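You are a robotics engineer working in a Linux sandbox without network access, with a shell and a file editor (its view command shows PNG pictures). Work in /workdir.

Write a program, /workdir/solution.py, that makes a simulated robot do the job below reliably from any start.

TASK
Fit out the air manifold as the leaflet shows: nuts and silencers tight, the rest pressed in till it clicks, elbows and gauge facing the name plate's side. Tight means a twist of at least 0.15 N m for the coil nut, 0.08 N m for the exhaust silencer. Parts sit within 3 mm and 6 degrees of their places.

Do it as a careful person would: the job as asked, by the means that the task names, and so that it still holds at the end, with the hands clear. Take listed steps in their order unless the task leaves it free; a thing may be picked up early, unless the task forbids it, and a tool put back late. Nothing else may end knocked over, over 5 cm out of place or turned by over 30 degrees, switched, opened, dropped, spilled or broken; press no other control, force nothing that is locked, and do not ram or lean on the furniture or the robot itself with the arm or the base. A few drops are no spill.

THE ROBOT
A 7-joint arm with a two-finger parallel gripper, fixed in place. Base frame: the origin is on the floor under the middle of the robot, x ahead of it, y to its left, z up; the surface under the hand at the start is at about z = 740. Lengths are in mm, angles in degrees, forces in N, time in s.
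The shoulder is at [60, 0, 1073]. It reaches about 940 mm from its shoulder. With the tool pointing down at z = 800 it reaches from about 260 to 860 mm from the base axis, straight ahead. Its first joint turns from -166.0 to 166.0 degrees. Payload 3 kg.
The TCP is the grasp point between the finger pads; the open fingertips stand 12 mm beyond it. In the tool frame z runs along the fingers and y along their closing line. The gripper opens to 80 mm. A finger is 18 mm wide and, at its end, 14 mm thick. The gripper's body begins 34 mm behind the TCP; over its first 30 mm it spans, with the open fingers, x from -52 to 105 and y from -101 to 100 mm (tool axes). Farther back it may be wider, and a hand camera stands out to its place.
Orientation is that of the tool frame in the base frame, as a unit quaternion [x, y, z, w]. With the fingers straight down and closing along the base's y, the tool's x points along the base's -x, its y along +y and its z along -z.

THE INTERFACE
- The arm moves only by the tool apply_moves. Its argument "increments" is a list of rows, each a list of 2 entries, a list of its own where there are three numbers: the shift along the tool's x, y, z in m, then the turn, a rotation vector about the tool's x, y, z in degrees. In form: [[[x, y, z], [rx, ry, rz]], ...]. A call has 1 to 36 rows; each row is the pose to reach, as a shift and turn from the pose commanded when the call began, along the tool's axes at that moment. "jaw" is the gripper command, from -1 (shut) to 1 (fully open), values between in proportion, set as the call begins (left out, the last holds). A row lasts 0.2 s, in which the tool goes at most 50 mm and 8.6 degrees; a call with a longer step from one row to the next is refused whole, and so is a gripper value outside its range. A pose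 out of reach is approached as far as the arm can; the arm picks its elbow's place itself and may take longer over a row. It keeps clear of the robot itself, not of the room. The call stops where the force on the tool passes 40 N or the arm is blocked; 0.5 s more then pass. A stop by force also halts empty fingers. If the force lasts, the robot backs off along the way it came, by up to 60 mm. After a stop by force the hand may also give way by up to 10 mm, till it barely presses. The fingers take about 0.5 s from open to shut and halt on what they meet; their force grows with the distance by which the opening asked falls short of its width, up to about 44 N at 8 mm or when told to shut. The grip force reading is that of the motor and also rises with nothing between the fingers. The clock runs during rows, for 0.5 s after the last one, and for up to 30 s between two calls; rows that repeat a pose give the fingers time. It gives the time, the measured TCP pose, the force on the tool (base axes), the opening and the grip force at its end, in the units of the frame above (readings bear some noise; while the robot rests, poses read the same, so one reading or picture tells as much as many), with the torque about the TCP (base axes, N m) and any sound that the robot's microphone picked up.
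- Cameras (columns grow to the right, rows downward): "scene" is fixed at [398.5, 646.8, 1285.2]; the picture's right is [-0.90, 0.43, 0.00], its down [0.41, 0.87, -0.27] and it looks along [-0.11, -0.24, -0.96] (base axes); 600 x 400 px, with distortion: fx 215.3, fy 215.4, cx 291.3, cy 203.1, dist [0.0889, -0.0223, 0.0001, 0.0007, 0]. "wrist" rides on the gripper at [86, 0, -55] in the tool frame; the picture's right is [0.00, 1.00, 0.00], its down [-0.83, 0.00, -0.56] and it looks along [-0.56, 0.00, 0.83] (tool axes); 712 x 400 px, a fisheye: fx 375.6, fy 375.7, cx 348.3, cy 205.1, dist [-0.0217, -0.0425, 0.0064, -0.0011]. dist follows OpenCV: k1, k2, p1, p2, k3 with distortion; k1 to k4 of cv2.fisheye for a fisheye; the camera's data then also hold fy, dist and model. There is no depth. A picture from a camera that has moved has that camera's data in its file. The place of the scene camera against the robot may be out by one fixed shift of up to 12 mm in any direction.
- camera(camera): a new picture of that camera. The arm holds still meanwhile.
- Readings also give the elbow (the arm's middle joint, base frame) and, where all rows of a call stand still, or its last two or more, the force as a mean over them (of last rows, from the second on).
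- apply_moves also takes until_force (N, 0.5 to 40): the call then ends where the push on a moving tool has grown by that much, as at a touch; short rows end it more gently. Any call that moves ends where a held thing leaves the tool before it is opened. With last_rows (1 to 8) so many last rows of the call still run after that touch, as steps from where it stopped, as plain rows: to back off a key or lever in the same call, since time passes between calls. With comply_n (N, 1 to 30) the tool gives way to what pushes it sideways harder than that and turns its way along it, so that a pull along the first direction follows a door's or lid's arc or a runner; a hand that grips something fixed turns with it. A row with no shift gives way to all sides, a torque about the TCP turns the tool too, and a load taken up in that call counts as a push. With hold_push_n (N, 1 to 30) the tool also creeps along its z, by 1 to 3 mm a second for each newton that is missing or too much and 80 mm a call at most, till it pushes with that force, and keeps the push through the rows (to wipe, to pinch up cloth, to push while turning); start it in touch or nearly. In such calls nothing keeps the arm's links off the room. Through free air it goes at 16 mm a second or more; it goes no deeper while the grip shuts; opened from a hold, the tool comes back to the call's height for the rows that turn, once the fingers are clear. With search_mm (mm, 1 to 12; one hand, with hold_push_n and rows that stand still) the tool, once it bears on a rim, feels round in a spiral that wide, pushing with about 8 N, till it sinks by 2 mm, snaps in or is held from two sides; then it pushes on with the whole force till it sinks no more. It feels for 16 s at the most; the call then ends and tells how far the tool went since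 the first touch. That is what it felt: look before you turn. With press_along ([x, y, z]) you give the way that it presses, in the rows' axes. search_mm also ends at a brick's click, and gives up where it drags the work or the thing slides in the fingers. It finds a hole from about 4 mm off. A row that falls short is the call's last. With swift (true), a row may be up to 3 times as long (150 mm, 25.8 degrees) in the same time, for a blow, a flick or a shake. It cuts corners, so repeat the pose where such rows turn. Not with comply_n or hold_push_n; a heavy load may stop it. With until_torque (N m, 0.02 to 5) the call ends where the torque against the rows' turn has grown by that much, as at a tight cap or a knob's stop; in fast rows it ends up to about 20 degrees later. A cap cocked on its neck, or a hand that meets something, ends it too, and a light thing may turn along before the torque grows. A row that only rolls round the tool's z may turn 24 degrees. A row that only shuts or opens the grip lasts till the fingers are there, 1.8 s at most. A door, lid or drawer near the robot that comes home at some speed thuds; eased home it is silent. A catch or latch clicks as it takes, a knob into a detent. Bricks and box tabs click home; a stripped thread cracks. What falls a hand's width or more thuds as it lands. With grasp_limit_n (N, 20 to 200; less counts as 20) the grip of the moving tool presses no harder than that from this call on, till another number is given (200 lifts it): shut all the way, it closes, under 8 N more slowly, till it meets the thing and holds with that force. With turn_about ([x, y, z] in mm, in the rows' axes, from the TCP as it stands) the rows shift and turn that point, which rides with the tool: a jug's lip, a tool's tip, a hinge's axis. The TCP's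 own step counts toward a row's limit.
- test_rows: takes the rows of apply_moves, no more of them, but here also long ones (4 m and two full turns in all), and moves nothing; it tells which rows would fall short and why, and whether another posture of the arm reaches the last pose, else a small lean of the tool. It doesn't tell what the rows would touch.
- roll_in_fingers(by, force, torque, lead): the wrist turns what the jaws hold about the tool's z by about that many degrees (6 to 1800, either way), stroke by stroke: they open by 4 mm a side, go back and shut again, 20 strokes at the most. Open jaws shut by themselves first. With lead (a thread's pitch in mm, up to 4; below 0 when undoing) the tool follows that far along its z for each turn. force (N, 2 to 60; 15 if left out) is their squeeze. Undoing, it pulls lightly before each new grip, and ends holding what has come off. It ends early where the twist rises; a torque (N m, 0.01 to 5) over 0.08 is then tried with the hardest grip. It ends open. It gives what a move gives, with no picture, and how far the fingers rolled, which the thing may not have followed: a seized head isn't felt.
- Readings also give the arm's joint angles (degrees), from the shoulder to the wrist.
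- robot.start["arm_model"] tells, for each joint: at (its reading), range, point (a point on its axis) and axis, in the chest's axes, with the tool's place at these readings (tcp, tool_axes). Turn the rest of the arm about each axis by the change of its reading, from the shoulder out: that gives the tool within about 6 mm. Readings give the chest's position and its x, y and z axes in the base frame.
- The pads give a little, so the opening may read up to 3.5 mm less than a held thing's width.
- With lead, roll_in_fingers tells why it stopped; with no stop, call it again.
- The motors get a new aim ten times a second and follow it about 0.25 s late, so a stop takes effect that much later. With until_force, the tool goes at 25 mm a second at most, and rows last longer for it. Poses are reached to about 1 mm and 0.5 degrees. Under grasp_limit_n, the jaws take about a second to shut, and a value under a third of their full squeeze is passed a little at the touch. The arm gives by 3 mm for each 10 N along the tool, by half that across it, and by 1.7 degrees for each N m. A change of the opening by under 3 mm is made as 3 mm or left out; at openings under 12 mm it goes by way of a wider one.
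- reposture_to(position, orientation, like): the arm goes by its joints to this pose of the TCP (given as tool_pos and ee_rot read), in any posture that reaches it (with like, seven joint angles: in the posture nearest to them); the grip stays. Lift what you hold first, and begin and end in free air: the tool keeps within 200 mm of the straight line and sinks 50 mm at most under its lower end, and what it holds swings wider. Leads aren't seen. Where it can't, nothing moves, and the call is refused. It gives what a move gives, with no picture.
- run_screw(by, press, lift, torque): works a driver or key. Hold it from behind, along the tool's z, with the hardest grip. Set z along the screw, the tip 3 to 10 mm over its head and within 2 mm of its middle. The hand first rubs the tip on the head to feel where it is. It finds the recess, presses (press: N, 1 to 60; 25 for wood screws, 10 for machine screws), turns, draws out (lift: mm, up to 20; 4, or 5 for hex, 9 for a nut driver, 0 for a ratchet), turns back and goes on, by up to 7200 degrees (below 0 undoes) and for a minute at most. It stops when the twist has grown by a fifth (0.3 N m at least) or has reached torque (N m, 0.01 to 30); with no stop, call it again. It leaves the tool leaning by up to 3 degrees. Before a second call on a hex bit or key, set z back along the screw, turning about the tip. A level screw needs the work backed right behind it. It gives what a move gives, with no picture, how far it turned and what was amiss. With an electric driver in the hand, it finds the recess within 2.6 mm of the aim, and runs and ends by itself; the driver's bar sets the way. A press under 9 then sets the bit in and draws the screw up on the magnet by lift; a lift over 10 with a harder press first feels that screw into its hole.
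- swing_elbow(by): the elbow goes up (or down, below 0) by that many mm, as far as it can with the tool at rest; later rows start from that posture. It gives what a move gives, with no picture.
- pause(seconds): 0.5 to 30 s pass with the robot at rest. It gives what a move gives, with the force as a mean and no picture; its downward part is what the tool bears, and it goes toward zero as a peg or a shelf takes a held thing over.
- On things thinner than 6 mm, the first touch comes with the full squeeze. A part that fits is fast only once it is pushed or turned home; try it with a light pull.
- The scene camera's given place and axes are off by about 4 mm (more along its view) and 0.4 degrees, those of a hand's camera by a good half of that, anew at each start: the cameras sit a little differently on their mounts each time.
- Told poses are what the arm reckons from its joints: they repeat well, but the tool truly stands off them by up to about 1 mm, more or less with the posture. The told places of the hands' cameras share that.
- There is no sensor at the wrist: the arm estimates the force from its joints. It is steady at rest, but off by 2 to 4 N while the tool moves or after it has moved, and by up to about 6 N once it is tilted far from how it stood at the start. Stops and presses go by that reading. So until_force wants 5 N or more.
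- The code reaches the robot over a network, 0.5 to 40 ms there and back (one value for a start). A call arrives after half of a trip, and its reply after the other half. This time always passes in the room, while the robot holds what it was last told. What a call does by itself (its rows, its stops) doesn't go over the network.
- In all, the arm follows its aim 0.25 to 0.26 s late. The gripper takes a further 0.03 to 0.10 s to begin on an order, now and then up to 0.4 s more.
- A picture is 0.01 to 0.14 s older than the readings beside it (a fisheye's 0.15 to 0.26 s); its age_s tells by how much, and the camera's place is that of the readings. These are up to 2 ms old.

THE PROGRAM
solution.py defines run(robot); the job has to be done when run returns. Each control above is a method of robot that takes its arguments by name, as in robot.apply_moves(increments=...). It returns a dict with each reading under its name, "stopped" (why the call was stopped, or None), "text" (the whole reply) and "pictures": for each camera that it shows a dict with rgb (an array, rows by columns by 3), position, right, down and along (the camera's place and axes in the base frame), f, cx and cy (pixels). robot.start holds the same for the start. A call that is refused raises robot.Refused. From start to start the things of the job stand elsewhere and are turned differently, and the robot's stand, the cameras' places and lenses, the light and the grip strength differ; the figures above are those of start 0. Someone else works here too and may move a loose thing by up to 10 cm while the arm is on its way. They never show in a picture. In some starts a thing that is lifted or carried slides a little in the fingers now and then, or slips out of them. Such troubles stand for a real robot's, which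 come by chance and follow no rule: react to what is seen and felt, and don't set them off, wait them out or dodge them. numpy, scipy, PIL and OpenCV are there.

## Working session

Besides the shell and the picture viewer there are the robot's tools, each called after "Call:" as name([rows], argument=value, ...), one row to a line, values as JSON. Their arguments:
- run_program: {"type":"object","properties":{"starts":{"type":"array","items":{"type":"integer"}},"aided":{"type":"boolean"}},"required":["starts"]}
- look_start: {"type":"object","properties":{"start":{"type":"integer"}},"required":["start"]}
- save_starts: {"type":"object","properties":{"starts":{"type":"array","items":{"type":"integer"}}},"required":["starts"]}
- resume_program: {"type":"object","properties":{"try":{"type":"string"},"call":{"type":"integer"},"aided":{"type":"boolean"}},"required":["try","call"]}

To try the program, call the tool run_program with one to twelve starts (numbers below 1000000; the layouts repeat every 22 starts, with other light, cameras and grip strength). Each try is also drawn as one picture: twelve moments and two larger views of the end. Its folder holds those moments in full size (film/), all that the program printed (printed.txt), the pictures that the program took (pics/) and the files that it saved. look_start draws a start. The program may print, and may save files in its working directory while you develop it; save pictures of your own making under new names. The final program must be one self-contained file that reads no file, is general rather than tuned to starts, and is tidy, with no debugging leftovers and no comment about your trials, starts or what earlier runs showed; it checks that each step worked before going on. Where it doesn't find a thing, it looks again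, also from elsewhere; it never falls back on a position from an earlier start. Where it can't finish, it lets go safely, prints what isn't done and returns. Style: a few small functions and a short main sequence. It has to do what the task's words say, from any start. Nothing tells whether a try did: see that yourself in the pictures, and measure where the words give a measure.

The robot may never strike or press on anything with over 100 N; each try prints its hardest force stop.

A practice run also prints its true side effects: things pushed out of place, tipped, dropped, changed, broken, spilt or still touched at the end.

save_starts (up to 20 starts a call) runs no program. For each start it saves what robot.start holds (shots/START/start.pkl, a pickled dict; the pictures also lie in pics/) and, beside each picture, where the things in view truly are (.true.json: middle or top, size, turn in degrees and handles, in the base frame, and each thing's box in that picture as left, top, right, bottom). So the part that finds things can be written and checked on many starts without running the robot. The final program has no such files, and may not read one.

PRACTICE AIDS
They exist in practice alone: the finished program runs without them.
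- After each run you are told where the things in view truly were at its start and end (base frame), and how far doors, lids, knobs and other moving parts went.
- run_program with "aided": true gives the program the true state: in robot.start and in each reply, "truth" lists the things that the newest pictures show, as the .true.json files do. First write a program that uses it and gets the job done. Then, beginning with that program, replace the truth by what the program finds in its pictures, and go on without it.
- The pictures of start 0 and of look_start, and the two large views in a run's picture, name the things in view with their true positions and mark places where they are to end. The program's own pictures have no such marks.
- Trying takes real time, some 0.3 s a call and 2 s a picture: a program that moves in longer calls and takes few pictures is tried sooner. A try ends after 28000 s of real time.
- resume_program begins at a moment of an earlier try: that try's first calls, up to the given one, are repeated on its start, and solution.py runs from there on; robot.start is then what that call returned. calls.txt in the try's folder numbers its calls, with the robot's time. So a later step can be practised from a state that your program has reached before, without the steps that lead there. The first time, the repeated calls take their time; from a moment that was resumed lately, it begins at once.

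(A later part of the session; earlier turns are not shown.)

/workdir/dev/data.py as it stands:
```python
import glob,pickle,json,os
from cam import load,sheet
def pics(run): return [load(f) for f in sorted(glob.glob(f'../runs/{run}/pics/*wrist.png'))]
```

```bash
cd /workdir/dev; cat src/a_geometry.py src/b_shapes.py src/f_room.py
```

```text
"""Fits out the air manifold in the leaflet's order.

Lengths are in mm, angles in degrees; a pose is a 4 x 4 matrix in the base frame.
"""
from collections import Counter
from dataclasses import dataclass, replace
from itertools import islice, product
from operator import attrgetter, itemgetter

import cv2
import numpy as np
from scipy.spatial import ConvexHull
from scipy.spatial.transform import Rotation

# ---------------------------------------------------------------- poses

X, Y, Z = np.eye(3)
norm = np.linalg.norm
inv = np.linalg.inv
first, cost_of = itemgetter(0), attrgetter("cost")


def pose(place=(0, 0, 0), axes=np.eye(3)):
    T = np.eye(4)
    T[:3, :3], T[:3, 3] = axes, place
    return T


def shift(x=0.0, y=0.0, z=0.0):
    return pose((x, y, z))


def turn(axis, angle=1.0):
    return pose(axes=cv2.Rodrigues(np.radians(np.multiply(axis, float(angle))))[0])


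def carry(T, points):
    return np.asarray(points, float) @ T[:3, :3].T + T[:3, 3]


def raised(T, height):
    return shift(z=height) @ T


def nudged(T, twist):
    """T shifted by twist[:3] and turned about its own origin by twist[3:]."""
    return pose(T[:3, 3] + twist[:3], (turn(twist[3:]) @ T)[:3, :3])


def twist_between(A, B):
    rotation = Rotation.from_matrix(B[:3, :3] @ A[:3, :3].T)
    return np.r_[B[:3, 3] - A[:3, 3], rotation.as_rotvec(degrees=True)]


def heading(v):
    return np.degrees(np.arctan2(v[1], v[0]))


def unit(v):
    return v / np.maximum(norm(v, axis=-1, keepdims=True), 1e-9)


def angle_between(a, b):
    return np.degrees(np.arccos(np.clip(unit(a) @ unit(b), -1, 1)))


def wrapped(angle):
    return (angle + 180) % 360 - 180


# ---------------------------------------------------------------- shapes

class Solid:
    """A convex piece of one colour, with points spread along its edges."""

    def __init__(self, colour, corners, at=np.eye(4), step=1.0):
        self.colour, self.corners = colour, carry(at, corners)
        self.centre = (self.corners.min(0) + self.corners.max(0)) / 2
        self.radius = norm(self.corners - self.centre, axis=1).max()
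        hull = ConvexHull(self.corners)
        self.planes = np.unique(hull.equations.round(4), axis=0)
        samples = []
        for i, (facet, others) in enumerate(zip(hull.simplices, hull.neighbors)):
            for k, j in enumerate(others):
                n1, n2 = hull.equations[i, :3], hull.equations[j, :3]
                if i < j and n1 @ n2 < 0.999:
                    a, b = self.corners[np.delete(facet, k)]
                    count = max(1, round(norm(b - a) / step))
                    samples += [(a + (b - a) * (s + 0.5) / count, unit(b - a), n1, n2) for s in range(count)]
        self.edges = np.array(samples)

    def depth(self, eye, rays):
        """How far each ray runs till it meets the solid."""
        slope = rays @ self.planes[:, :3].T
        t = -(self.planes[:, :3] @ eye + self.planes[:, 3]) / np.where(slope == 0, 1e-12, slope)
        enter, leave = np.where(slope < 0, t, 0).max(1), np.where(slope >= 0, t, np.inf).min(1)
        return np.where(enter < leave, enter, np.inf)


def rod(colour, *rings, sides=20, at=np.eye(4)):
    """A round or many-sided bar along z; each ring is (z, width)."""
    a = np.arange(sides) * 2 * np.pi / sides
    return Solid(colour, [(w / 2 * np.cos(t), w / 2 * np.sin(t), z) for z, w in rings for t in a], at)


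def box(colour, xs, ys, zs, bevel=(0, 0, 0), at=np.eye(4), step=1.0):
    corners = np.array([(x, y, z) for x in xs for y in ys for z in zs], float)
    inward = np.sign(corners.mean(0) - corners) * bevel
    cut = [corners + inward * (1 - np.eye(3)[k]) for k in range(3) if bevel[k]]
    return Solid(colour, np.vstack(cut or [corners]), at, step)


def disc(colour, width, x, y, z, at=np.eye(4)):
    return rod(colour, (z - 0.1, width), (z + 0.05, width), at=at @ shift(x, y))


def stem(colour):
    return rod(colour, (-14, 6), (-13.2, 7.6), (0, 7.6))


@dataclass(eq=False)
class Thing:
    name: str
    solids: list
    pose: np.ndarray
    blur: float = 0.0  # the distance from which a loose part was made out; 0 where the hand put it in a hole

    def corners(self):
        return carry(self.pose, np.vstack([s.corners for s in self.solids]))

    def centre(self):
        corners = np.vstack([s.corners for s in self.solids])
        return carry(self.pose, (corners.min(0) + corners.max(0)) / 2)

    def at(self, T):
        return replace(self, pose=T)


# ---------------------------------------------------------------- the things of the job

# A part's z points up from its shoulder when it is fitted; its -y then faces the name plate's side.
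FRONT = turn(X, 90)
SHAPES = {
    "silencer": [rod("bronze", (9, 15), (25.5, 15), (28, 10)), rod("brass", (0, 19.5), (9, 19.5), sides=6, at=turn(Z, 30)),
                 rod("brass", (-5, 9.2), (0, 9.2))],
    "coil": [box("black", (-14, 14), (-15, 15), (0, 32), (2.5, 2.5, 0)), box("black", (-14, 14), (17, 45), (0, 14)),
             disc("black", 11.3, 0, 0, 32), box("black", (-7.2, 7.2), (23.8, 38.2), (13.9, 14.05)),
             box("white", (-9, 9), (-15.05, -14.9), (11, 23))],
    "nut": [rod("brass", (0, 22.6), (12, 22.6), sides=28), disc("brass", 8, 0, 0, 12)],
    "plug": [box("grey", (-13, 13), (-11.9, 13), (0, 26.2), (1.8, 1.8, 1.8)), box("black", (-5.9, 5.9), (-5.9, 5.9), (-7.5, 0)),
             rod("black", (-18.7, 14), (-13, 14), sides=8, at=shift(z=13.5) @ FRONT @ turn(Z, 22.5)),
             disc("brass", 6, 0, -3.9, 26.6)],
    "elbow": [rod("white", (0, 14), (22, 14), (24, 10)), rod("white", (0, 13.6), (20, 13.6), at=shift(z=16) @ FRONT),
              rod("blue", (20, 12), (23, 12), at=shift(z=16) @ FRONT), stem("black")],
    "cap": [rod("red", (0, 14), (15, 14), (16, 12)), stem("red")],
    "gauge": [rod("black", (-10, 38.5), (-9, 40.5), (9, 40.5), (10, 38.5), sides=32, at=shift(z=33) @ FRONT),
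              disc("white", 38, 0, 0, 10, at=shift(z=33) @ FRONT), disc("gloss", 38, 0, 0, 10, at=shift(z=33) @ inv(FRONT)),
              box("brass", (-6.8, 6.8), (-6.8, 6.8), (0, 14)), stem("brass")],
}

# The ways in which a part can rest on a flat top, the likely ones first.
UPRIGHT, UPTURNED, SIDES = np.eye(4), turn(X, 180), [turn(Y, 90), turn(Y, -90)]
RESTS = {
    "silencer": ([turn(Y, 93.4)], [UPRIGHT, UPTURNED]),
    "coil": ([UPRIGHT], SIDES + [FRONT, UPTURNED]),
    "nut": ([UPRIGHT], [FRONT]),
    "plug": (SIDES, [inv(FRONT), UPTURNED, UPRIGHT]),
    "elbow": (SIDES, [UPRIGHT, UPTURNED, inv(FRONT)]),
    "cap": (SIDES[:1], [UPRIGHT, UPTURNED]),
    "gauge": ([FRONT, inv(FRONT)], []),
}

# The block and the racks have their origin in the middle of their top.
PORTS = [(x, -26) for x in range(-80, 81, 32)] + [(-117, 0)]
EXHAUSTS = [(117, 23), (117, -23)]
STEMS = [(0, 14), (-64, 14), (64, 14)]
STEM_HOLES = [(x, y) for x in (-85, -35, 15) for y in (-34, 8)] + [(75, 30)]
THREAD_HOLES = [(-60, 48), (75, -34)]
PEG_HOLES = [(-62, 0), (0, 0), (62, 0)]
TABLE_TOP, LEAFLET_SLOPE = 740.0, turn(X, 62)
SCENERY = {
    "table": [box("table", (-600, 600), (-350, 350), (-0.2, 0), step=8)],
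    "leaflet": [box("hidden", (-210, 210), (0, 297), (-0.2, 0), at=LEAFLET_SLOPE, step=6)],
    "leaflet's room": [Solid("hidden", [(x, *at) for x in (-213, 213) for at in ((-3, 0), (138, 265), (240, 0))], step=500)],
    "block": [box("blue", (-134, 134), (-42, 42), (-30, 0), step=3),
              box("grey", (-150, 150), (-50, 50), (-34, -30), step=6),
              box("white", (-55, 55), (-42.3, -42), (-23, -8.5), step=6)]
             + [disc("brass", 15, *at, 0) for at in PORTS] + [disc("black", 8.9, *at, 0.1) for at in PORTS]
             + [disc("black", 10.3, *at, 0) for at in EXHAUSTS]
             + [rod("grey", *rings, at=shift(*at)) for at in STEMS for rings in (((0, 10), (30, 10)), ((30, 8), (41, 8)))],
    "rack": [box("wood", (-110, 110), (-65, 65), (-20, 0), step=3)]
            + [disc("black", 8.4, *at, 0) for at in STEM_HOLES] + [disc("black", 10.2, *at, 0) for at in THREAD_HOLES],
    "plug rack": [box("wood", (-95, 95), (-25, 25), (-16, 0), step=3)] + [disc("black", 17.4, *at, 0) for at in PEG_HOLES],
}
# ---------------------------------------------------------------- keeping clear

def spaced(a, b, step):
    return np.linspace(a, b, int(np.abs(np.subtract(b, a)).max() / step) + 2)


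def shell(step, *levels):
    """Points (x, y, z, radius) over a piece of the hand; each level is a rectangle (z, x0, x1, y0, y1)."""
    return np.array([(x, y, z, 0) for a, b in zip(levels, levels[1:]) for z, x0, x1, y0, y1 in spaced(a, b, step)
                     for x in spaced(x0, x1, step) for y in spaced(y0, y1, step)
                     if z == levels[0][0] or x in (x0, x1) or y in (y0, y1)])


FINGER_POINTS = shell(5, (12, -9, 9, 0, 14.5), (-6, -9, 9, 0, 16.5), (-21, -10, 10, 5, 26), (-34, -10, 10, 10, 26))
HAND_POINTS = np.vstack([shell(8, (-34, -17, 17, -102, 102), (-55, -25, 25, -102, 102), (-110, -25, 25, -102, 102)),
                         shell(8, (-47, -52, -25, -17, 17), (-85, -52, -25, -17, 17)),
                         shell(8, (-52, 75, 110, -16, 16), (-85, 25, 110, -16, 16)),
                         [(0, 0, z, 47) for z in range(-150, -291, -35)], [(0, -60, -150, 35)]])
ARM_POINTS = np.array([(0, 0, 0, 55), (0, -80, 0, 55)] + [(0, -80, z, 45) for z in (-60, -120, -180)]
                      + [(0, 0, z, 60) for z in (-240, -300, -384)], float)
FACES = np.array([turn(Z, a)[:3, 0] for a in range(0, 360, 30)] + [Z, LEAFLET_SLOPE[:3, 2]])
SURROUNDINGS = [box("room", (-1500, 1500), (360, 1500), (-100, 1500), step=999),
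                box("room", (-1500, -610), (-350, 360), (-100, 60), step=999),
                box("room", (610, 1500), (-350, 360), (-100, 60), step=999)]


class Room:
    """Things as upright prisms, so that whatever is clear of them can go straight up."""

    def __init__(self, things):
        planes, self.costs = [], {}
        for thing in things:
            level = thing.pose[:3, np.argmin(abs(thing.pose[2, :3]).round(1))]
            faces = FACES @ turn(Z, heading(level))[:3, :3].T
            planes += [np.c_[faces, -(carry(thing.pose, solid.corners) @ faces.T).max(0)]
                       for solid in thing.solids if np.ptp(solid.corners, axis=0).min() > 1]
        self.planes = np.array(planes)

    def distances(self, points):
        """For each prism that may be near, how far each of these points (x, y, z, radius) is from it."""
        low, high = (points[:, :3] - points[:, 3:]).min(0), (points[:, :3] + points[:, 3:]).max(0)
        normals, offsets = self.planes[..., :3], self.planes[..., 3]
        near = self.planes[(np.minimum(normals * low, normals * high).sum(2) + offsets).max(1) < 130]
        return (near[..., :3] @ points[:, :3].T + near[..., 3:]).max(1) - points[:, 3]

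    def gaps(self, joints, opening, load=None):
        """How far the arm in a posture stays from the table and from each thing near it."""
        wrist, tool = links(joints)
        finger = FINGER_POINTS + (0, opening / 2, 0, 0)
        local = [HAND_POINTS, finger, finger * (1, -1, 1, 1)] + ([] if load is None else [np.pad(load, ((0, 0), (0, 1)))])
        points = np.vstack([np.c_[carry(T, p[:, :3]), p[:, 3]] for T, p in ((tool, np.vstack(local)), (wrist, ARM_POINTS))])
        height = points[:, 2] - points[:, 3] - TABLE_TOP
        return np.r_[height.min(), self.distances(points).min(1)]

    def cost(self, tool, opening):
        """How awkward and how cramped a tool pose is; infinite if it can't be had."""
        key = (tool.round(2) + 0.0).tobytes(), opening
        if key not in self.costs:
            q = posture(tool)
            gaps = np.zeros(1) if q is None else self.gaps(q, opening)
            self.costs[key] = strain(q) + 6 * np.exp(-gaps / 3).sum() if gaps.min() > 1 else np.inf
        return self.costs[key]

    def is_open(self, joints, opening, load=None, margin=15):
        """Whether the arm may swing through a posture: well off all things, and above any part lying unseen."""
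        gaps = self.gaps(joints, opening, load)
        return gaps.min() > margin and gaps[0] > 23 + margin

    def open_above(self, joints, level, opening, load=None):
        """The lowest open posture with the tool straight above where it is at these joint angles, from a level on."""
        tool = links(joints)[1]
        for rise in np.arange(max(level - tool[2, 3], 0), 400, 10):
            q = joints if rise < 5 else posture(raised(tool, rise), joints)
            if q is not None and self.is_open(q, opening, load, 15 if rise < 5 else 20):
                return q
        raise Trouble("there is no room above the hand")

    def way(self, joints, goal, opening, load):
        """Postures to swing through from above the arm's place to above another posture, as low as is safe."""
        for retract, level in product((False, True), (0, 850, 890, 940)):
            ends = [self.open_above(q, level, opening, load) for q in (joints, goal)]
            homes = [np.r_[heading(links(q)[1][:3, 3] - SHOULDER), 0, 0, 128, 0, 52, q[6]] for q in ends]
            way = [ends[0], *(homes if retract else ()), ends[1]]
            if all(self.is_open(q, opening, load) for a, b in zip(way, way[1:]) for q in spaced(a, b, 2)):
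                return way
        raise Trouble("there is no free way for the arm")
```

```bash
cd /workdir/dev; cat src/g_plan.py src/d_parts.py; cat debug.py lg.sh mk.sh ed.py
```

```text
# ---------------------------------------------------------------- planning

# Where a part may be pinched: the middle of the pads, the closing line, the width there, and a cost.
PINCHES = {
    "silencer": [((0, 0, 23), Y, 15, 0)],
    "coil": [((0, 0, 22), X, 28, 0), ((0, 0, 26), Y, 30, 2)],
    "nut": [((0, 0, 11), Y, 22.6, 0)],
    "plug": [((0, 0, 18), X, 26, 0), ((0, 2.5, 15), Y, 31, 5), ((0, 0, 9), Z, 34, 5)],
    "elbow": [((0, -3, 17), X, 14, 0), ((0, -8, 16), Y, 30, 5)],
    "cap": [((0, 0, 12), Y, 14, 0), ((0, 0, 16), Y, 14, 2)],
    "gauge": [((0, 0, 36), Y, 20, 0), ((0, 0, 33), X, 40.5, 5)],
}
# How far above the table a fingertip may end and still hold a lying part.
BITES = {"silencer": 6.5, "coil": 20, "nut": 9, "plug": 21, "elbow": 5.5, "cap": 5.5, "gauge": 15}
ROUND = ("silencer", "nut", "cap")
RACKS = {"silencer": ("rack", THREAD_HOLES), "plug": ("plug rack", PEG_HOLES), "elbow": ("rack", STEM_HOLES),
         "cap": ("rack", STEM_HOLES), "gauge": ("rack", STEM_HOLES)}
ROUTES = (("block",), ("rack", "block"), ("table", "block"), ("table", "rack", "block"))
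ASIDE = ("aside",)
PLAY, RELEASE = 10, 5  # by how much the jaws are wider than a part as they come to it, and as they leave it
TWISTS = {"silencer": 0.12, "nut": 0.22}  # in N m, half as much again as is asked for
STROKE = 80


@dataclass
class Move:
    """One pick and place: the part goes from `source` to `goal`; `grasp` is the tool's pose in the part's frame."""
    cost: float
    part: Thing
    source: np.ndarray
    grasp: np.ndarray
    width: float
    goal: np.ndarray
    host: Thing


def alike(kind, T):
    """The poses of a part that can't be told from T."""
    return [T @ turn(Z, yaw) for yaw in range(0, 360, 10)] if kind in ROUND and abs(T[2, 2]) > 0.9 else [T]


def free_spots(room, table, near):
    """A few open places on the table within easy reach."""
    spots = carry(table.pose, [(x, y, 0) for x in range(-500, 501, 20) for y in range(-270, 271, 20)])
    openness = np.minimum(room.distances(np.pad(spots, ((0, 0), (0, 1)))).min(0), 100)
    strays = np.maximum(abs(norm((spots - SHOULDER)[:, :2], axis=1) - 560) - 100, 0)
    chosen = []
    for k in np.argsort(0.08 * norm(spots - near, axis=1) + 0.4 * strays - openness):
        if len(chosen) < 4 and openness[k] > 42 and all(norm(spots[k] - other) > 70 for other in chosen):
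            chosen.append(spots[k])
    return chosen


def lowest_tip(tool, y):
    return carry(tool, [(-9, y, 12), (9, y, 12)])[:, 2].min()


def square_grips(part, leans):
    """Tool poses that pinch a part as listed, each with its cost, the part's pose that it counts on, and the width."""
    floor = part.corners()[:, 2].min()
    for source, (centre, axis, width, cost) in product(alike(part.name, part.pose), PINCHES[part.name]):
        closing = source[:3, :3] @ axis
        for side, lean in product((90, -90), leans) if abs(closing[2]) < 0.2 else ():
            tool = hand_pose(carry(source, centre), heading(closing) + side, lean) @ shift(z=-3)
            yield raised(tool, max(0, floor + 2 - lowest_tip(tool, 0))), cost + (lean / 60) ** 2, source, width


def skewed_grips(part):
    """Like square_grips, but from any side and even tipped; the part turns in the jaws, so they only serve to move it."""
    points = carry(part.pose, np.vstack([s.edges[:, 0] for s in part.solids]))
    middle, floor = points.mean(0), points[:, 2].min()
    for tip, lean, azimuth, bite in product((0, 6, -6, 12, -12, 20, -20), (0, -10, 10, -20, 20, -30, 30, -40, -50),
                                            range(0, 360, 10), (0.6, 1)):
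        along, across, _ = ((points - middle) @ turn(Z, azimuth)[:3, :3]).T
        swath = across[abs(along) < 14]
        width, centre = np.ptp(swath) + abs(tip) / 4, carry(turn(Z, azimuth), (0, swath.min() + np.ptp(swath) / 2, 0))
        tool = hand_pose(middle + centre, azimuth, lean) @ turn(X, tip) @ shift(z=-3)
        upper = max(lowest_tip(tool, width / 2), lowest_tip(tool, -width / 2))
        if width + PLAY < 80:
            cost = width / 10 + abs(tip) / 3 + 2 * bite + (lean / 60) ** 2
            yield raised(tool, floor + bite * BITES[part.name] - upper), cost, part.pose, width


class Planner:
    """Finds how to get one part to its seat: straight, by standing it up in a rack, or by laying it elsewhere first."""

    def __init__(self, part, seat, room, scenery, whim):
        self.kind, self.room, self.whim = part.name, room, whim
        rack, holes = RACKS.get(self.kind, ("rack", ()))
        holes = [T for T in (scenery[rack].pose @ shift(*at) for at in holes)
                 if room.distances(np.array([[*T[:3, 3] + 20 * Z, 0]])).min() > 12]
        spots = free_spots(room, scenery["table"], part.centre())
        rests = RESTS[self.kind][0] + (SIDES if self.kind == "coil" else [])
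        self.hosts = {"block": scenery["block"], "rack": scenery[rack], "table": scenery["table"], "aside": scenery["table"]}
        self.goals = {
            "block": [(0, T) for T in alike(self.kind, seat)],
            "rack": [(0, T @ turn(Z, yaw)) for T in holes for yaw in range(0, 360, 15)],
            "table": [(drop / 2, raised(resting(self.kind, rest, yaw, spot).pose, drop))
                      for spot, rest, yaw, drop in product(spots, rests, range(0, 360, 30), (0, 12))],
            "aside": [(0, resting(self.kind, part.pose, yaw, spot).pose) for spot, yaw in product(spots, range(0, 360, 30))],
        }

    def grasps(self, part, stage):
        """The ways to grip a part for a stage: cost, the part's pose, the grasp, the width, and the goals it may serve."""
        upright = stage == "block" and self.kind != "coil"
        steepness = 0.995 if upright else 0.85 if stage == "block" else 0.33
        grips = skewed_grips(part) if stage == "aside" else square_grips(part, (0,) if upright else range(-60, 31, 5))
        ups = np.reshape([goal[2, :3] for _, goal in self.goals[stage]], (-1, 3))
        for tool, cost, source, width in grips:
            grasp = inv(source) @ tool
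            serves = ups @ grasp[:3, 2] < -steepness
            if serves.any() and np.isfinite(self.room.cost(tool, width + PLAY)):
                yield cost + self.room.cost(tool, width + PLAY), source, grasp, width, serves

    def placing(self, tool, width, stage):
        """The cost of setting the part down from a tool pose, and of turning it there if it is screwed."""
        if stage == "block" and self.kind in TWISTS:
            return max(self.room.cost(tool @ turn(Z, angle), width + PLAY) for angle in range(-20, STROKE + 21, 20))
        return self.room.cost(tool, width + RELEASE)

    def moves(self, part, stage):
        """The best move to each goal of a stage, the cheapest first."""
        grasps, moves = {}, []
        for grasp in sorted(islice(self.grasps(part, stage), 400), key=first):
            grasps.setdefault((grasp[2].round(1) + 0.0).tobytes(), grasp)
        for k, (extra, goal) in enumerate(self.goals[stage]):
            options = (Move(cost + extra + self.placing(goal @ grasp, width, stage) + self.whim(),
                            part, source, grasp, width, goal, self.hosts[stage])
                       for cost, source, grasp, width, serves in grasps.values() if serves[k])
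            moves += sorted(islice((move for move in options if np.isfinite(move.cost)), 4), key=cost_of)[:1]
        return sorted(moves, key=cost_of)

    def first_move(self, part, route):
        """The move that begins a route, if all of the route can be done."""
        return next((move for move in self.moves(part, route[0])[:60]
                     if len(route) == 1 or self.first_move(part.at(move.goal), route[1:])), None)


# ---------------------------------------------------------------- finding the parts

def resting(kind, rest, yaw, place):
    """A part that rests in the given way with its middle over a place."""
    part = Thing(kind, SHAPES[kind], turn(Z, yaw) @ rest)
    return part.at(pose(place - np.r_[part.centre()[:2], part.corners()[:, 2].min()]) @ part.pose)


def blobs(view, others):
    """Patches of the parts' colours that nothing known explains: the area, and the place on the floor beneath."""
    pixels = view.pixels(2)
    rays, alike = view.rays(pixels), view.likeness(pixels)
    depth, colour = view.trace([thing for thing in others if thing.name in SCENERY], rays)
    bare = np.isinf(view.trace([thing for thing in others if thing.name in SHAPES], rays)[0])
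    depth, rim = np.minimum(depth, 2000), np.ones((5, 5))
    usable = cv2.erode(np.uint8(view.shows(pixels) & bare & (colour < len(COLOURS)) & (depth < 520)), rim) > 0
    expected = np.max([alike[k] * cv2.dilate(np.uint8(colour == k), rim) for k in range(len(COLOURS))], 0)
    for name in ("black", "white", "grey", "brass", "bronze", "red"):
        _, labels = cv2.connectedComponents(np.uint8(usable & (alike[NAMES.index(name)] - expected > 0.3)))
        areas = np.bincount(labels.ravel(), (depth.ravel() * 2 / view.focal[0]) ** 2)
        for k in np.flatnonzero(areas[1:] > 90) + 1:
            blob = labels == k
            floor, ray = view.eye[2] + np.median(depth[blob] * rays[blob, 2]), rays[blob].mean(0)
            if ray[2] < -0.35:
                yield areas[k], np.r_[(view.eye + ray * (floor + 12 - view.eye[2]) / ray[2])[:2], floor]


def guesses(patch, place):
    """The likeliest parts and ways of resting near a place, by their colours alone, each with a weight."""
    found = []
    for kind, (usual, rare) in RESTS.items():
        for weight, rest in [(1.0, rest) for rest in usual] + [(0.9, rest) for rest in rare]:
            scores = np.array([patch.match(resting(kind, rest, yaw, place), 16)[0] for yaw in range(0, 360, 30)])
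            peaks = np.flatnonzero((scores >= np.roll(scores, 1)) & (scores >= np.roll(scores, -1)))
            found += [(scores[k] * weight, weight, kind, rest, 30 * k) for k in peaks[np.argsort(-scores[peaks])][:4]]
    for _, weight, kind, rest, yaw in sorted(found, key=first, reverse=True)[:10]:
        yield weight, max((patch.match(resting(kind, rest, yaw + by, place), 16) for by in range(-18, 19, 6)), key=first)[1]


def wrong_face(view, gauge):
    """Whether a gauge turns its other face to the camera: the dial bears print, the back may be as light but is blank."""
    towards, steps = unit(carry(inv(gauge.pose), view.eye) - 33 * Z)[1], np.arange(-11, 12.0)
    face = np.stack(np.broadcast_arrays(steps, 10 * np.sign(towards), 33 + steps[:, None]), -1)
    grey = sample(view.rgb, view.project(carry(gauge.pose, face))).mean(-1)
    printed = np.median(abs(grey - cv2.GaussianBlur(grey, (0, 0), 2.5))) > 2.2
    return abs(towards) > 0.4 and printed == (towards > 0)


def blur_of(view, part, share):
    return max(norm(part.centre() - view.eye), 200) / max(share, 0.01) ** 2


def make_out(view, place, others, known=None):
    """The part near a place that colours and edges bear out best, if any; a part known to be there counts for more."""
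    patch, verdicts = Patch(view, place + 12 * Z, 50, others), []
    favoured = [(1 + 50 / max(known.blur, 200), known)] if known and np.isfinite(known.blur) else []
    for weight, part in [*favoured, *guesses(patch, place)]:
        spread = (1, 1, 1, 2, 2, 6) if part is known and not part.blur else (2, 2, 0.01, 0.01, 0.01, 6)
        T, agreement = fit([view], part, others, spread, (6, 4, 2, 2))
        gain, share, area = patch.presence(part.at(T))
        edges = len(outline(view, part.at(T), others)[0]) * (agreement - 0.3)
        if part.name == "gauge" and wrong_face(view, part.at(T)):
            weight /= 2
        verdicts.append((weight * (gain * area + 8 * edges), part, T, gain, share))
    _, part, T, gain, share = max(verdicts, key=first)
    if gain < (0.15 if part is known else 0.35) or share < 0.5:
        return None
    part.pose, part.blur = T, min(part.blur if part is known else np.inf, blur_of(view, part, share))
    return part


def find_parts(view, others):
    """The parts that a picture shows beside the things already known."""
    parts = []
    for _, place in sorted(blobs(view, others), key=first, reverse=True):
        if np.isinf(view.trace(parts, unit(place + 12 * Z - view.eye))[0]):
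            parts += filter(None, [make_out(view, place, others + parts)])
    return parts




# ======== development logging ========
import pickle as _pk, time as _time
np.set_printoptions(precision=1,suppress=True,linewidth=220)
_S={'n':0,'t':0,'bench':None,'calls':0}
_note=Arm.note
def _log_note(self,reply,aim=None):
    _S['t']=reply.get('t',0); _S['calls']+=1
    extra=[l for l in reply.get('text','').split('\n') if l.split(':')[0] not in ('t','tool_pos','ee_rot','force','ft_torque','finger_gap','finger_force','joint angles','elbow','chest position','chest axes','mean force')]
    if _S['calls']>1: _LOG.write('%d t%.1f %s %s F%s gap %.1f q7 %.0f %s\n'%(_S['calls']-1,_S['t'],_sys._getframe(1).f_code.co_name+'<'+_sys._getframe(2).f_code.co_name+'<'+_sys._getframe(3).f_code.co_name,reply['tool_pos'],reply['force'],reply['finger_gap'],reply['joint angles'][6],' | '.join(extra)[:300])); _LOG.flush()
    return _note(self,reply,aim)
import sys as _sys
_LOG=open('log.txt','w')
Arm.note=_log_note
_print=print
def print(*a,**k):
    _print(*a,**k); _LOG.write('## '+' '.join(map(str,a))+'\n'); _LOG.flush()
def log(*a): _LOG.write('## '+' '.join(map(str,a))+'\n'); _LOG.flush()
def _dump(b):
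    d=lambda ts:[(t.name,t.pose,t.blur) for t in ts]
    return dict(scenery=d(b.scenery.values()),fitted=d(b.fitted),loose=d(b.loose),held=d([b.arm.held] if b.arm.held else []),fix=b.fix,tint=b.tint,gap=b.arm.gap,tool=b.arm.tool,joints=b.arm.joints,spots=b.spots,doubt=b.doubt)
def _picture(self):
    self.note(self.robot.pause(seconds=0.5), self.aim)
    o=self.robot.camera(camera='wrist'); _S['calls']+=1; n=_S['calls']-1
    who=_sys._getframe(2).f_code.co_name
    _pk.dump(dict(who=who,truth=o.get('truth'),state=_dump(_S['bench']),cam={k:v for k,v in o['pictures']['wrist'].items() if k!='rgb'}),open('v%04d.pkl'%n,'wb'))
    log('picture',n,who)
    return o['pictures']['wrist']
Arm.picture=_picture
_init=Bench.__init__
def _binit(self,arm): _init(self,arm); _S['bench']=self
Bench.__init__=_binit
_survey=Bench.survey
def _bsurvey(self,*a):
    _survey(self,*a); print('survey',_S['t'],'cpu',round(_time.process_time()),'fix',twist_between(np.eye(4),self.fix),'parts',len(self.loose),{k:sum(p.name==k for p in self.loose) for k in COUNTS if sum(p.name==k for p in self.loose)!=COUNTS[k]})
    _pk.dump(_dump(self),open('survey.pkl','wb'))
Bench.survey=_bsurvey
_take=take
def take(bench,move):
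    T=move.source@move.grasp; G=move.goal@move.grasp; lean=lambda T:round(np.degrees(np.arcsin(-T[2,0])))
    log('MOVE',move.part.name,move.part.centre(),'->',move.host.name,move.goal[:3,3],'w',move.width,'lean',lean(T),lean(G),'cost %.1f'%move.cost,'cpu',round(_time.process_time()))
    return _take(bench,move)
_fit=fit
def fit(views,thing,others,*a,**k):
    r=_fit(views,thing,others,*a,**k); who=_sys._getframe(1).f_code.co_name
    if who in('sight','seat_part','calibrate','<genexpr>'):
        tw=twist_between(thing.pose,r[0]); R=views[0].tool[:3,:3]; log('  fit',who,thing.name,'tool axes',R.T@tw[:3],R.T@tw[3:],'agree %.2f'%r[1])
    return r


_presence=presence
def presence(view,thing,others):
    r=_presence(view,thing,others); who=_sys._getframe(1).f_code.co_name
    if who not in('take_stock',): log('  presence',who,thing.name,np.round(r,2).tolist())
    return r
_make_out=make_out
def make_out(view,place,others,known=None):
    before=known and known.pose; r=_make_out(view,place,others,known)
    if known and _sys._getframe(2).f_code.co_name!='survey' and (r is not known or _sys._getframe(2).f_code.co_name=='take'):
        log('  make_out',known.name,place,'->',('same',twist_between(before,r.pose)) if r is known else r and (r.name,r.centre(),r.pose[2,:3]))
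    elif r and not known and _S['bench'].spots is not None and _sys._getframe(3).f_code.co_name!='survey': log('  found',r.name,r.centre(),r.pose[2,:3])
    return r
_run=run
def run(robot):
    try: _run(robot)
    finally:
        _pk.dump(_dump(_S['bench']),open('final.pkl','wb')); print('end t',_S['t'],'cpu',round(_time.process_time()),'calls',_S['calls'])
# sh lg.sh RUN FROM TO [width] : the log between two call numbers, without the idle calls
awk -v a=$2 -v b=$3 '/^[0-9]/{n=$1} n>=a && n<=b' /workdir/runs/$1*/log.txt | grep -v "_picture<" | grep -v "fit <genexpr>" | sed 's/: the force on the tool changed.*/ FORCE/; s/tool axes //; s/joints allow a turn[^]]*]//; s/the twist at the wrist //; s/the tool went since the first touch/went/; s/; the commanded pose is now the measured one//; s/array//g' | cut -c1-${4:-190}
# sh mk.sh [extra.py ...]: development build; "sh mk.sh final" builds the clean one
if [ "$1" = final ]; then cat src/*.py > ../solution.py; else cat src/*.py debug.py "$@" > ../solution.py; fi
def edit(f,*pairs):
    s=open('/workdir/dev/src/'+f).read()
    for a,b in pairs:
        if isinstance(a,tuple):
            i=s.index(a[0]); a=s[i:s.index(a[1],i) if a[1] else None]
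        assert s.count(a)==1,(f,a)
        s=s.replace(a,b)
    open('/workdir/dev/src/'+f,'w').write(s)
```

```bash
cd /workdir/dev; cat src/c_view.py; cat t_show.py t_close.py
```

```text
# ---------------------------------------------------------------- pictures

MOUNT = pose((86.66, -0.2, -55.4), np.array([[0, 1, 0], [-0.82688, 0, -0.56238], [-0.56238, 0, 0.82688]]).T)
FINGER = [Solid("hidden", [(x, y, z) for x in (-10, 10) for y, z in
                         ((-0.4, 12.6), (15, 12.6), (-0.4, -6.6), (10, -34), (27, -34), (27, -21))], step=50)]

# Mean and spread of warmth, greenness and log brightness against the table's, and how greenness follows warmth.
COLOURS = {
    "table": ((0.00, 0.000, -0.10), (0.028, 0.011, 0.33), 0.06),
    "white": ((-0.16, -0.030, 0.22), (0.035, 0.012, 0.22), 0.12),
    "grey": ((-0.23, -0.043, -0.28), (0.045, 0.015, 0.22), 0.11),
    "black": ((-0.20, -0.050, -1.40), (0.090, 0.030, 0.33), 0.18),
    "gloss": ((-0.21, -0.047, -0.95), (0.080, 0.025, 0.60), 0.15),
    "wood": ((0.56, 0.057, -0.45), (0.090, 0.014, 0.28), 0.26),
    "bronze": ((0.70, 0.040, -0.58), (0.090, 0.015, 0.25), 0.20),
    "brass": ((0.75, 0.193, -0.65), (0.170, 0.022, 0.38), 0.31),
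    "red": ((1.13, -0.600, -0.60), (0.280, 0.060, 0.35), -0.42),
    "blue": ((-1.20, -0.010, -0.55), (0.250, 0.055, 0.35), -0.05),
}
NAMES = list(COLOURS) + ["hidden", "room"]


def shades(rgb):
    log = np.log(rgb.astype(np.float32) + 6)
    return np.stack([log[..., 0] - log[..., 2], log[..., 1] - (log[..., 0] + log[..., 2]) / 2,
                     np.log(rgb.mean(-1, dtype=np.float32) + 6)], -1)


def table_shade(rgb, tint, widths=(0.04, 0.04)):
    """The most common shade near a tint."""
    seen = shades(rgb).reshape(-1, 3)
    for width in widths:
        weight = np.exp(-0.5 * (((seen[:, :2] - tint) * (1, 2.5) / width) ** 2).sum(1)) * (seen[:, 2] > 3.8) + 1e-9
        shade = weight @ seen / weight.sum()
        tint = shade[:2]
    return shade


def sample(image, pixels):
    return cv2.remap(image, pixels.astype(np.float32), None, cv2.INTER_LINEAR, borderMode=cv2.BORDER_REPLICATE)


def trace(origin, things, rays):
    """How far each ray runs among these things, and the colour that it meets."""
    flat = rays.reshape(-1, 3)
    depth, colour = np.full(len(flat), np.inf), np.full(len(flat), NAMES.index("room"))
    for thing in things:
        eye = carry(inv(thing.pose), origin)
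        for solid in thing.solids:
            towards = solid.centre - eye
            least = towards @ towards - solid.radius ** 2
            near = np.flatnonzero(flat @ (thing.pose[:3, :3] @ towards) > (np.sqrt(least) if least > 0 else -np.inf))
            if len(near):
                hit = solid.depth(eye, flat[near] @ thing.pose[:3, :3])
                nearer = hit < depth[near]
                depth[near[nearer]], colour[near[nearer]] = hit[nearer], NAMES.index(solid.colour)
    return depth.reshape(rays.shape[:-1]), colour.reshape(rays.shape[:-1])


class View:
    """One picture of the hand's camera; `fix` is how the camera truly sits on its mount."""

    def __init__(self, picture, gap, fix, tint):
        axes = np.array([picture["right"], picture["down"], picture["along"]], float).T
        self.told = pose(picture["position"], Rotation.from_matrix(axes).as_matrix())
        self.tool = self.told @ inv(MOUNT)
        self.camera = self.told @ fix
        self.focal = np.array([picture["f"], picture["fy"]])
        self.centre = np.array([picture["cx"], picture["cy"]])
        self.dist = np.r_[picture["dist"][::-1], 1.0]
        self.rgb = cv2.GaussianBlur(picture["rgb"], (0, 0), 0.6)
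        self.size = np.array(self.rgb.shape[1::-1])
        self.shade = table_shade(self.rgb[::4, ::4], tint)
        self.fingers = [Thing("finger", FINGER, self.tool @ turn(Z, side) @ shift(y=gap / 2)) for side in (0, 180)]

    @property
    def eye(self):
        return self.camera[:3, 3]

    def project(self, points):
        q = (points - self.eye) @ self.camera[:3, :3]
        r = np.maximum(np.hypot(q[..., 0], q[..., 1]), 1e-9)
        theta = np.minimum(np.arctan2(r, q[..., 2]), 1.4)
        return self.centre + self.focal * q[..., :2] * (theta * np.polyval(self.dist, theta ** 2) / r)[..., None]

    def rays(self, pixels):
        xy = (np.asarray(pixels, float) - self.centre) / self.focal
        theta = r = norm(xy, axis=-1, keepdims=True)
        for _ in range(8):
            theta = np.minimum(r / np.polyval(self.dist, theta ** 2), 1.4)
        return np.concatenate([unit(xy) * np.sin(theta), np.cos(theta)], -1) @ self.camera[:3, :3].T

    def pixels(self, step=1):
        return np.stack(np.meshgrid(*(np.arange(0, n, step) for n in self.size)), -1)

    def shows(self, pixels):
        return ((pixels > 2) & (pixels < self.size - 3)).all(-1) & (norm(pixels - self.centre, axis=-1) < 0.46 * self.size[0])

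    def likeness(self, pixels):
        """How much each of these pixels is like each colour, from 0 to 1."""
        rgb = sample(self.rgb, pixels)
        seen = shades(rgb) - self.shade.astype(np.float32)
        alike = np.zeros((len(NAMES),) + pixels.shape[:-1], np.float32)
        for k, (mean, spread, slope) in enumerate(COLOURS.values()):
            off = seen - np.float32(mean)
            off[..., 1] -= slope * off[..., 0]
            alike[k] = np.exp(-((off / np.float32(spread)) ** 2).sum(-1) / 10)
        glare = (rgb[..., 0] > 235) & (seen[..., 2] > 0.3)
        for name in ("brass", "white"):
            alike[NAMES.index(name)] = np.maximum(alike[NAMES.index(name)], 0.7 * glare)
        return alike

    def trace(self, things, rays):
        return trace(self.eye, things + self.fingers, rays)


# ---------------------------------------------------------------- finding by colour

class Patch:
    """A straightened square of a picture about a point, with what each colour would explain better than `others`."""

    def __init__(self, view, centre, half, others):
        self.eye, self.half, self.range = view.eye, half, norm(centre - view.eye)
        ahead = unit(centre - view.eye)
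        right = unit(np.cross(view.camera[:3, 1], ahead))
        self.axes = np.array([right, np.cross(ahead, right), ahead])
        steps = np.arange(-half, half + 1.0)
        self.rays = unit(np.stack(np.broadcast_arrays(steps, steps[:, None], self.range), -1) @ self.axes)
        pixels = view.project(view.eye + self.rays)
        self.depth, colour = view.trace(others, self.rays)
        alike = view.likeness(pixels)
        alike[NAMES.index("room")] = 0.6
        self.open = view.shows(pixels) & (colour != NAMES.index("hidden")) & (self.depth > self.range - 20)
        self.gain = (alike - np.take_along_axis(alike, colour[None], 0)) * self.open

    def flat(self, points):
        q = (points - self.eye) @ self.axes.T
        return q[:, :2] * self.range / q[:, 2:] + self.half

    def match(self, thing, reach, normal=Z):
        """Shifts a thing by up to `reach` across `normal` to where it fits best; gives the score and the thing there."""
        size = 2 * (self.half - reach) + 1
        labels = np.full((size, size), 255, np.uint8)
        for solid in sorted(thing.solids, key=lambda s: -norm(carry(thing.pose, s.centre) - self.eye)):
            hull = cv2.convexHull(np.int32((self.flat(carry(thing.pose, solid.corners)) - reach) * 16))
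            cv2.fillConvexPoly(labels, hull, NAMES.index(solid.colour), shift=4)
        scores = sum(cv2.matchTemplate(self.gain[k], np.float32(labels == k), cv2.TM_CCORR)
                     for k in {NAMES.index(solid.colour) for solid in thing.solids})
        _, score, _, (u, v) = cv2.minMaxLoc(scores)
        centre = thing.centre()
        ray = np.r_[self.flat(centre[None])[0] + (u, v) - reach - self.half, self.range] @ self.axes
        moved = self.eye + ray * ((centre - self.eye) @ normal) / (ray @ normal)
        return score, thing.at(pose(moved - centre) @ thing.pose)

    def presence(self, thing):
        """How much better a thing explains the pixels that it covers, what share of it shows, and how large an area."""
        depth, colour = trace(self.eye, [thing], self.rays)
        covered = colour < len(COLOURS)
        shown = self.open & covered & (depth < self.depth)
        gain, area = np.take_along_axis(self.gain, colour[None], 0)[0], shown.sum()
        return gain[shown].sum() / max(area, 1), area / max(covered.sum(), area + 15), area


def presence(view, thing, others):
    """How much better a picture is explained with a thing than without it, and what share of the thing shows."""
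    if not view.shows(view.project(thing.centre())):
        return 0.0, 0.0
    return Patch(view, thing.centre(), 38, others).presence(thing)[:2]


def find_slab(views, thing, size, height, others, table=None):
    """Lays the pictures out flat at a height, and gives the pose of the best rectangle of the thing's colour."""
    cell, half = (4, 190) if table else (8, 180)
    steps = cell * np.arange(-half, half + 1.0)
    frame = pose(np.r_[(table.pose if table else shift(400))[:2, 3], height])
    grid = carry(frame, np.stack(np.broadcast_arrays(steps, steps[:, None], 0), -1))
    total, weight = np.zeros(grid.shape[:2]), np.zeros(grid.shape[:2])
    for view in views:
        pixels, offset = view.project(grid), grid - view.eye
        seen = view.shows(pixels)
        seen[seen] = view.trace(others, unit(offset[seen]))[0] > norm(offset[seen], axis=1)
        total += seen * (np.minimum(4 * view.likeness(pixels)[NAMES.index(thing.solids[0].colour)], 2) - 1)
        weight += seen
    votes = total / np.maximum(weight, 1)
    if table:
        votes[(abs(carry(inv(table.pose), grid)[..., :2]) > table.solids[0].corners[:, :2].max(0)).any(-1)] = -1
    inner = np.round(np.divide(size, cell)).astype(int)
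    best = -np.inf, None
    for yaw in range(180):
        turned = cv2.warpAffine(votes, cv2.getRotationMatrix2D((half, half), yaw, 1), votes.shape)
        sums = [cv2.boxFilter(turned, -1, tuple((inner // 2 * 2 + 1 + rim).tolist()), normalize=False) for rim in (0, 6)]
        _, score, _, (u, v) = cv2.minMaxLoc(2 * sums[0] - sums[1])
        if score > best[0]:
            best = score, frame @ turn(Z, yaw) @ shift(steps[u], steps[v])
    return best[1]


def find_leaflet(views, table):
    """The pose of the leaflet, from where its foot and its sides hide the table."""
    rim = np.array([(x, 0, 0, 0, -1, 0) for x in range(-200, 201, 40)]
                   + [(210 * side, y, 0, side, 0, 0) for side in (-1, 1) for y in range(20, 120, 20)])
    places = np.array([(x, y, 0) for x in range(-400, 401, 8) for y in range(0, 300, 6)])
    bare = [(view.likeness(view.pixels(2))[NAMES.index("table")] - 0.3) * np.isinf(view.trace([], view.rays(view.pixels(2)))[0])
            for view in views]
    best = -np.inf, None
    for yaw in range(-12, 13, 3):
        score = np.zeros(len(places))
        for side in (-1, 1):
            border = carry(turn(Z, yaw) @ LEAFLET_SLOPE, rim[:, :3] + 7 * side * rim[:, 3:])
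            points = carry(table.pose, places[:, None] + border)
            for view, image in zip(views, bare):
                pixels = view.project(points)
                score += side * (sample(image, pixels / 2) * view.shows(pixels)).sum(1)
        if score.max() > best[0]:
            best = score.max(), table.pose @ pose(places[score.argmax()]) @ turn(Z, yaw)
    return best[1]


# ---------------------------------------------------------------- fitting by edges

def outline(view, thing, others):
    """Points and tangents of the edges of a thing that show in a picture."""
    point, tangent, n1, n2 = np.vstack([s.edges for s in thing.solids]).transpose(1, 0, 2)
    towards = carry(inv(thing.pose), view.eye) - point
    front1, front2 = (towards * n1).sum(1) > 0, (towards * n2).sum(1) > 0
    sharp = (front1 != front2) | (front1 & ((n1 * n2).sum(1) < 0.55))
    point, tangent = carry(thing.pose, point[sharp]), tangent[sharp] @ thing.pose[:3, :3].T
    depth, _ = view.trace(others + [thing], unit(point - view.eye))
    shown = (depth > norm(point - view.eye, axis=1) - 1.5) & view.shows(view.project(point))
    return point[shown], tangent[shown]


def find_edges(view, points, tangents, reach):
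    """Looks across each expected edge: its pixel, its normal, how far off it is seen, and how clearly."""
    pixels = view.project(points)
    normals = unit(view.project(points + 0.2 * tangents) - pixels) @ np.array([[0, 1], [-1, 0]])
    steps = np.arange(-reach - 1, reach + 1.01, 0.5)
    profile = sample(view.rgb.astype(np.float32), pixels[:, None] + steps[:, None] * normals[:, None])
    change = (profile[:, 2:] - profile[:, :-2]) / np.sqrt(profile.mean((1, 2), keepdims=True) + 10)
    grey = change.mean(2, keepdims=True)
    strength = np.sqrt(grey[..., 0] ** 2 + 4 * ((change - grey) ** 2).sum(2))
    peak = (strength[:, 1:-1] >= strength[:, 2:]) & (strength[:, 1:-1] > strength[:, :-2])
    merit = peak * np.sqrt(strength[:, 1:-1]) * np.exp(-0.5 * (steps[2:-2] / reach) ** 2)
    k, rows = merit.argmax(1) + 1, np.arange(len(points))
    before, best, after = strength[rows, k - 1], strength[rows, k], strength[rows, k + 1]
    offsets = steps[k + 1] + np.clip(0.25 * (after - before) / (2 * best - before - after + 1e-6), -0.5, 0.5)
    return pixels, normals, offsets, np.clip(best - 0.3, 0, 1) * (merit.max(1) > 0)


def fit(views, thing, others, spread, reaches=(5, 3, 2, 2), axes=np.eye(3), fix=None):
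    """Moves a thing till its edges lie on those seen; gives its pose and how well they then agree.

    `spread` is how far off its place and turn may be, along `axes`. With `fix`, the camera's seat is fitted too."""
    scale = np.r_[spread, () if fix is None else (3, 3, 3, 0.3, 0.3, 0.3)]

    def arrange(x):
        twist = x * scale
        for view in views if fix is not None else ():
            view.camera = view.told @ nudged(fix, twist[6:])
        return nudged(thing.pose, np.r_[axes @ twist[:3], axes @ twist[3:6]])

    x, agreement = np.zeros(len(scale)), 0.0
    for reach in np.round(np.multiply(reaches, max(1, 170 / norm(thing.centre() - views[0].eye)))):
        T = arrange(x)
        outlines = [(view, *outline(view, thing.at(T), others)) for view in views]
        seen = [(view, points, *find_edges(view, points, tangents, reach))
                for view, points, tangents in outlines if len(points)]
        if not seen:
            break
        columns = []
        for step in np.eye(len(x)) * 0.01:
            move = arrange(x + step) @ inv(T)
            columns.append(np.concatenate([((view.project(carry(move, points)) - pixels) * normals).sum(1) / 0.01
                                           for view, points, pixels, normals, *_ in seen]))
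        J, dx = np.array(columns).T, np.zeros(len(x))
        offsets, clarity = (np.concatenate([s[k] for s in seen]) for k in (4, 5))
        for _ in range(5):
            weight = clarity / (1 + ((offsets - J @ dx) / (reach / 3)) ** 2) ** 2
            dx = np.linalg.solve(J.T @ (J * weight[:, None]) + np.eye(len(x)), J.T @ (weight * offsets) - x)
        x, agreement = x + dx, weight.mean()
    return arrange(x), agreement
from lib import *
def show(run,ns,k=1,cols=2,after=True):
    ims=[]; N=numbers(run)
    for n in ns:
        v,d=load_view(run,n); st=d['state']
        th=things_of(st['fitted'])+things_of(st['loose'])+[t.at(v.tool@t.pose) for t in things_of(st['held'])]
        ims.append(label(overlay(v,th,things_of(st['scenery'])+th,k),f"{n} {d['who']}"))
    sheet(ims,cols,'/tmp/a.png')
if __name__=='__main__': show(sys.argv[1],list(map(int,sys.argv[2:])))
from lib import *
def nearest(v,st,kind=None):
    L=[p for p in things_of(st['loose']) if kind is None or p.name==kind]
    return min(L,key=lambda p:norm((p.centre()-v.tool[:3,3])[:2]))
if __name__=='__main__':
    run=sys.argv[1]; ims=[]
    for n in map(int,sys.argv[2:]):
        v,d=load_view(run,n); st=d['state']; p=nearest(v,st); o=things_of(st['scenery'])+things_of(st['fitted'])
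        T,a=fit([v],p,o,(2,2,.01,.01,.01,6),(10,5,3,2)); p2=p.at(T)
        g,s=presence(v,p,o); g2,_=presence(v,p2,o)
        ims.append(label(crop(v,p2,o,260),f'{n} g{g:.2f}>{g2:.2f} s{s:.2f} a{a:.2f}'))
    sheet(ims,4,'/tmp/a.png')
```

```bash
cd /workdir/dev; cat lib.py; ls ../runs | tail; grep -n "^## MOVE plug\|^## Trying" ../runs/017_start72*/log.txt | cut -c1-200 | head -60
```

```text
import sys,time,glob as _g
for f in sorted(_g.glob('/workdir/dev/src/*.py')): exec(compile(open(f).read(),f,'exec'))
from data import *
np.set_printoptions(precision=1,suppress=True,linewidth=200)
def overlay(v,things,others=(),k=1,gamma=.7,color=(0,255,0)):
    im=cv2.resize((255*(v.rgb/255)**gamma).astype(np.uint8),None,fx=k,fy=k,interpolation=cv2.INTER_CUBIC)
    for t in things:
        P,_=outline(v,t,[o for o in others if o is not t])
        for p in (v.project(P)+.5)*k-.5: cv2.circle(im,(int(round(p[0])),int(round(p[1]))),0,color,-1)
    return im
def crop(v,t,others=(),size=200,half=None):
    P,_=outline(v,t,[o for o in others if o is not t]); px=v.project(P); cs=v.project(t.corners()); c=(cs.max(0)+cs.min(0))/2; h=half or (cs.max(0)-cs.min(0)).max()/2+10; s=size/2/h
    im=cv2.warpAffine((255*(v.rgb/255)**.65).astype(np.uint8),np.array([[s,0,size/2-s*c[0]],[0,s,size/2-s*c[1]]]),(size,size),flags=cv2.INTER_CUBIC)
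    for p in (px-c)*s+size/2: cv2.circle(im,(int(round(p[0])),int(round(p[1]))),0,(0,255,0),-1)
    return im
def load_scene(run):
    tint,fix,poses=pickle.load(open(f'/tmp/scene_{run}.pkl','rb'))
    return [View(p,0,fix,tint) for p in pics(run)[1:]],[Thing(n,SCENERY[n],T) for n,T in poses.items()]
KIND={'solenoid coil':'coil','coil nut':'nut','coil plug':'plug','elbow fitting':'elbow','blanking cap':'cap'}
def truth(s):
    d={}
    for c in ('scene','wrist'):
        for t in json.load(open(f'../shots/{s%22}/pics/000_{c}.true.json'))['things']: d[tuple(t['centre'])]=t
    return list(d.values())
def rundir(r): return _g.glob(f'../runs/{r}*')[0] if '_' not in str(r) else f'../runs/{r}'
def things_of(rows): return [Thing(n,SHAPES.get(n) or SCENERY["leaflet's room" if n=='leaflet' else n],T,b) for n,T,b in rows]
def load_view(run,n,fix=None):
    d=pickle.load(open(f'{rundir(run)}/v{n:04d}.pkl','rb')); st=d['state']
    p=dict(d['cam']); p['rgb']=cv2.imread(sorted(_g.glob(f'{rundir(run)}/pics/*_wrist.png'),key=lambda f:int(f.split('/')[-1].split('_')[0]))[-len(numbers(run)):][numbers(run).index(n)])[:,:,::-1].copy()
    if fix is not None: st['fix'],st['tint']=fix
    return View(p,st['gap'],st['fix'],st['tint']),d
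def numbers(run,who=None):
    L=[l.split() for l in open(f'{rundir(run)}/log.txt') if l.startswith('## picture')]
    return [int(l[2]) for l in L if who is None or l[3] in who]
def label(im,text,at=(3,14)): cv2.putText(im,text,tuple(int(a) for a in at),0,.45,(255,0,255)); return im
015_start51
015_start52
015_start53
015_start54
015_start56
016_start68
017_start66
017_start68
017_start72
017_start80
148:## Trying again: the silencer does not lie as it did.
705:## MOVE plug [493.4  -1.5 753.1] -> plug rack [638.2 259.5 756. ] w 31 lean 30 -60 cost 13.4 cpu 109
732:## MOVE plug [641.5 259.6 765.6] -> block [500.8 467.9 787.7] w 26 lean 0 0 cost 1.3 cpu 111
763:## MOVE plug [385.5 301.3 753. ] -> plug rack [638.2 259.5 756. ] w 31 lean 30 -60 cost 15.7 cpu 115
791:## MOVE plug [641.2 259.9 765.6] -> block [450.5 507.6 787.8] w 26 lean 0 0 cost 1.3 cpu 117
814:## Trying again: the plug did not go into its hole.
826:## MOVE plug [533.4  42.3 757.1] -> block [450.5 507.6 787.8] w 26 lean 0 0 cost 1.2 cpu 120
848:## Trying again: the plug did not go into its hole.
860:## MOVE plug [534.5 184.3 757.1] -> block [450.5 507.6 787.8] w 26 lean 0 0 cost 2.9 cpu 124
882:## Trying again: the plug did not go into its hole.
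894:## MOVE plug [534.8 182.7 757.1] -> block [450.5 507.6 787.8] w 26 lean 0 0 cost 2.4 cpu 127
916:## Trying again: the plug did not go into its hole.
930:## MOVE plug [534.8 183.  757.1] -> block [450.5 507.6 787.8] w 26 lean 0 0 cost 1.2 cpu 132
953:## Trying again: the plug did not go into its hole.
966:## MOVE plug [534.5 182.6 757.1] -> block [450.5 507.6 787.8] w 26 lean 0 0 cost 3.1 cpu 137
988:## Trying again: the plug did not go into its hole.
1001:## MOVE plug [534.3 183.4 757.1] -> block [450.5 507.6 787.8] w 26 lean 0 0 cost 3.0 cpu 141
1024:## Trying again: the plug did not go into its hole.
1037:## MOVE plug [517.3 192.2 753. ] -> plug rack [638.2 259.5 756. ] w 31 lean 30 -60 cost 14.4 cpu 148
1046:## Trying again: the plug does not lie as it did.
1047:## MOVE plug [521.4 187.6 753. ] -> plug rack [638.2 259.5 756. ] w 31 lean 25 -65 cost 12.9 cpu 151
1055:## Trying again: the plug does not lie as it did.
1056:## MOVE plug [517.4 189.7 755.3] -> plug rack [638.2 259.5 756. ] w 26 lean -55 35 cost 4.3 cpu 155
1083:## MOVE plug [634.2 261.  765.6] -> block [450.5 507.6 787.8] w 26 lean 0 0 cost 3.1 cpu 159
1105:## Trying again: the plug did not go into its hole.
1117:## MOVE plug [534.7 183.8 757.1] -> block [450.5 507.6 787.8] w 26 lean 0 0 cost 3.0 cpu 163
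1140:## Trying again: the plug did not go into its hole.
1153:## MOVE plug [534.3 182.8 757.1] -> block [450.5 507.6 787.8] w 26 lean 0 0 cost 3.1 cpu 168
1175:## Trying again: the plug did not go into its hole.
```

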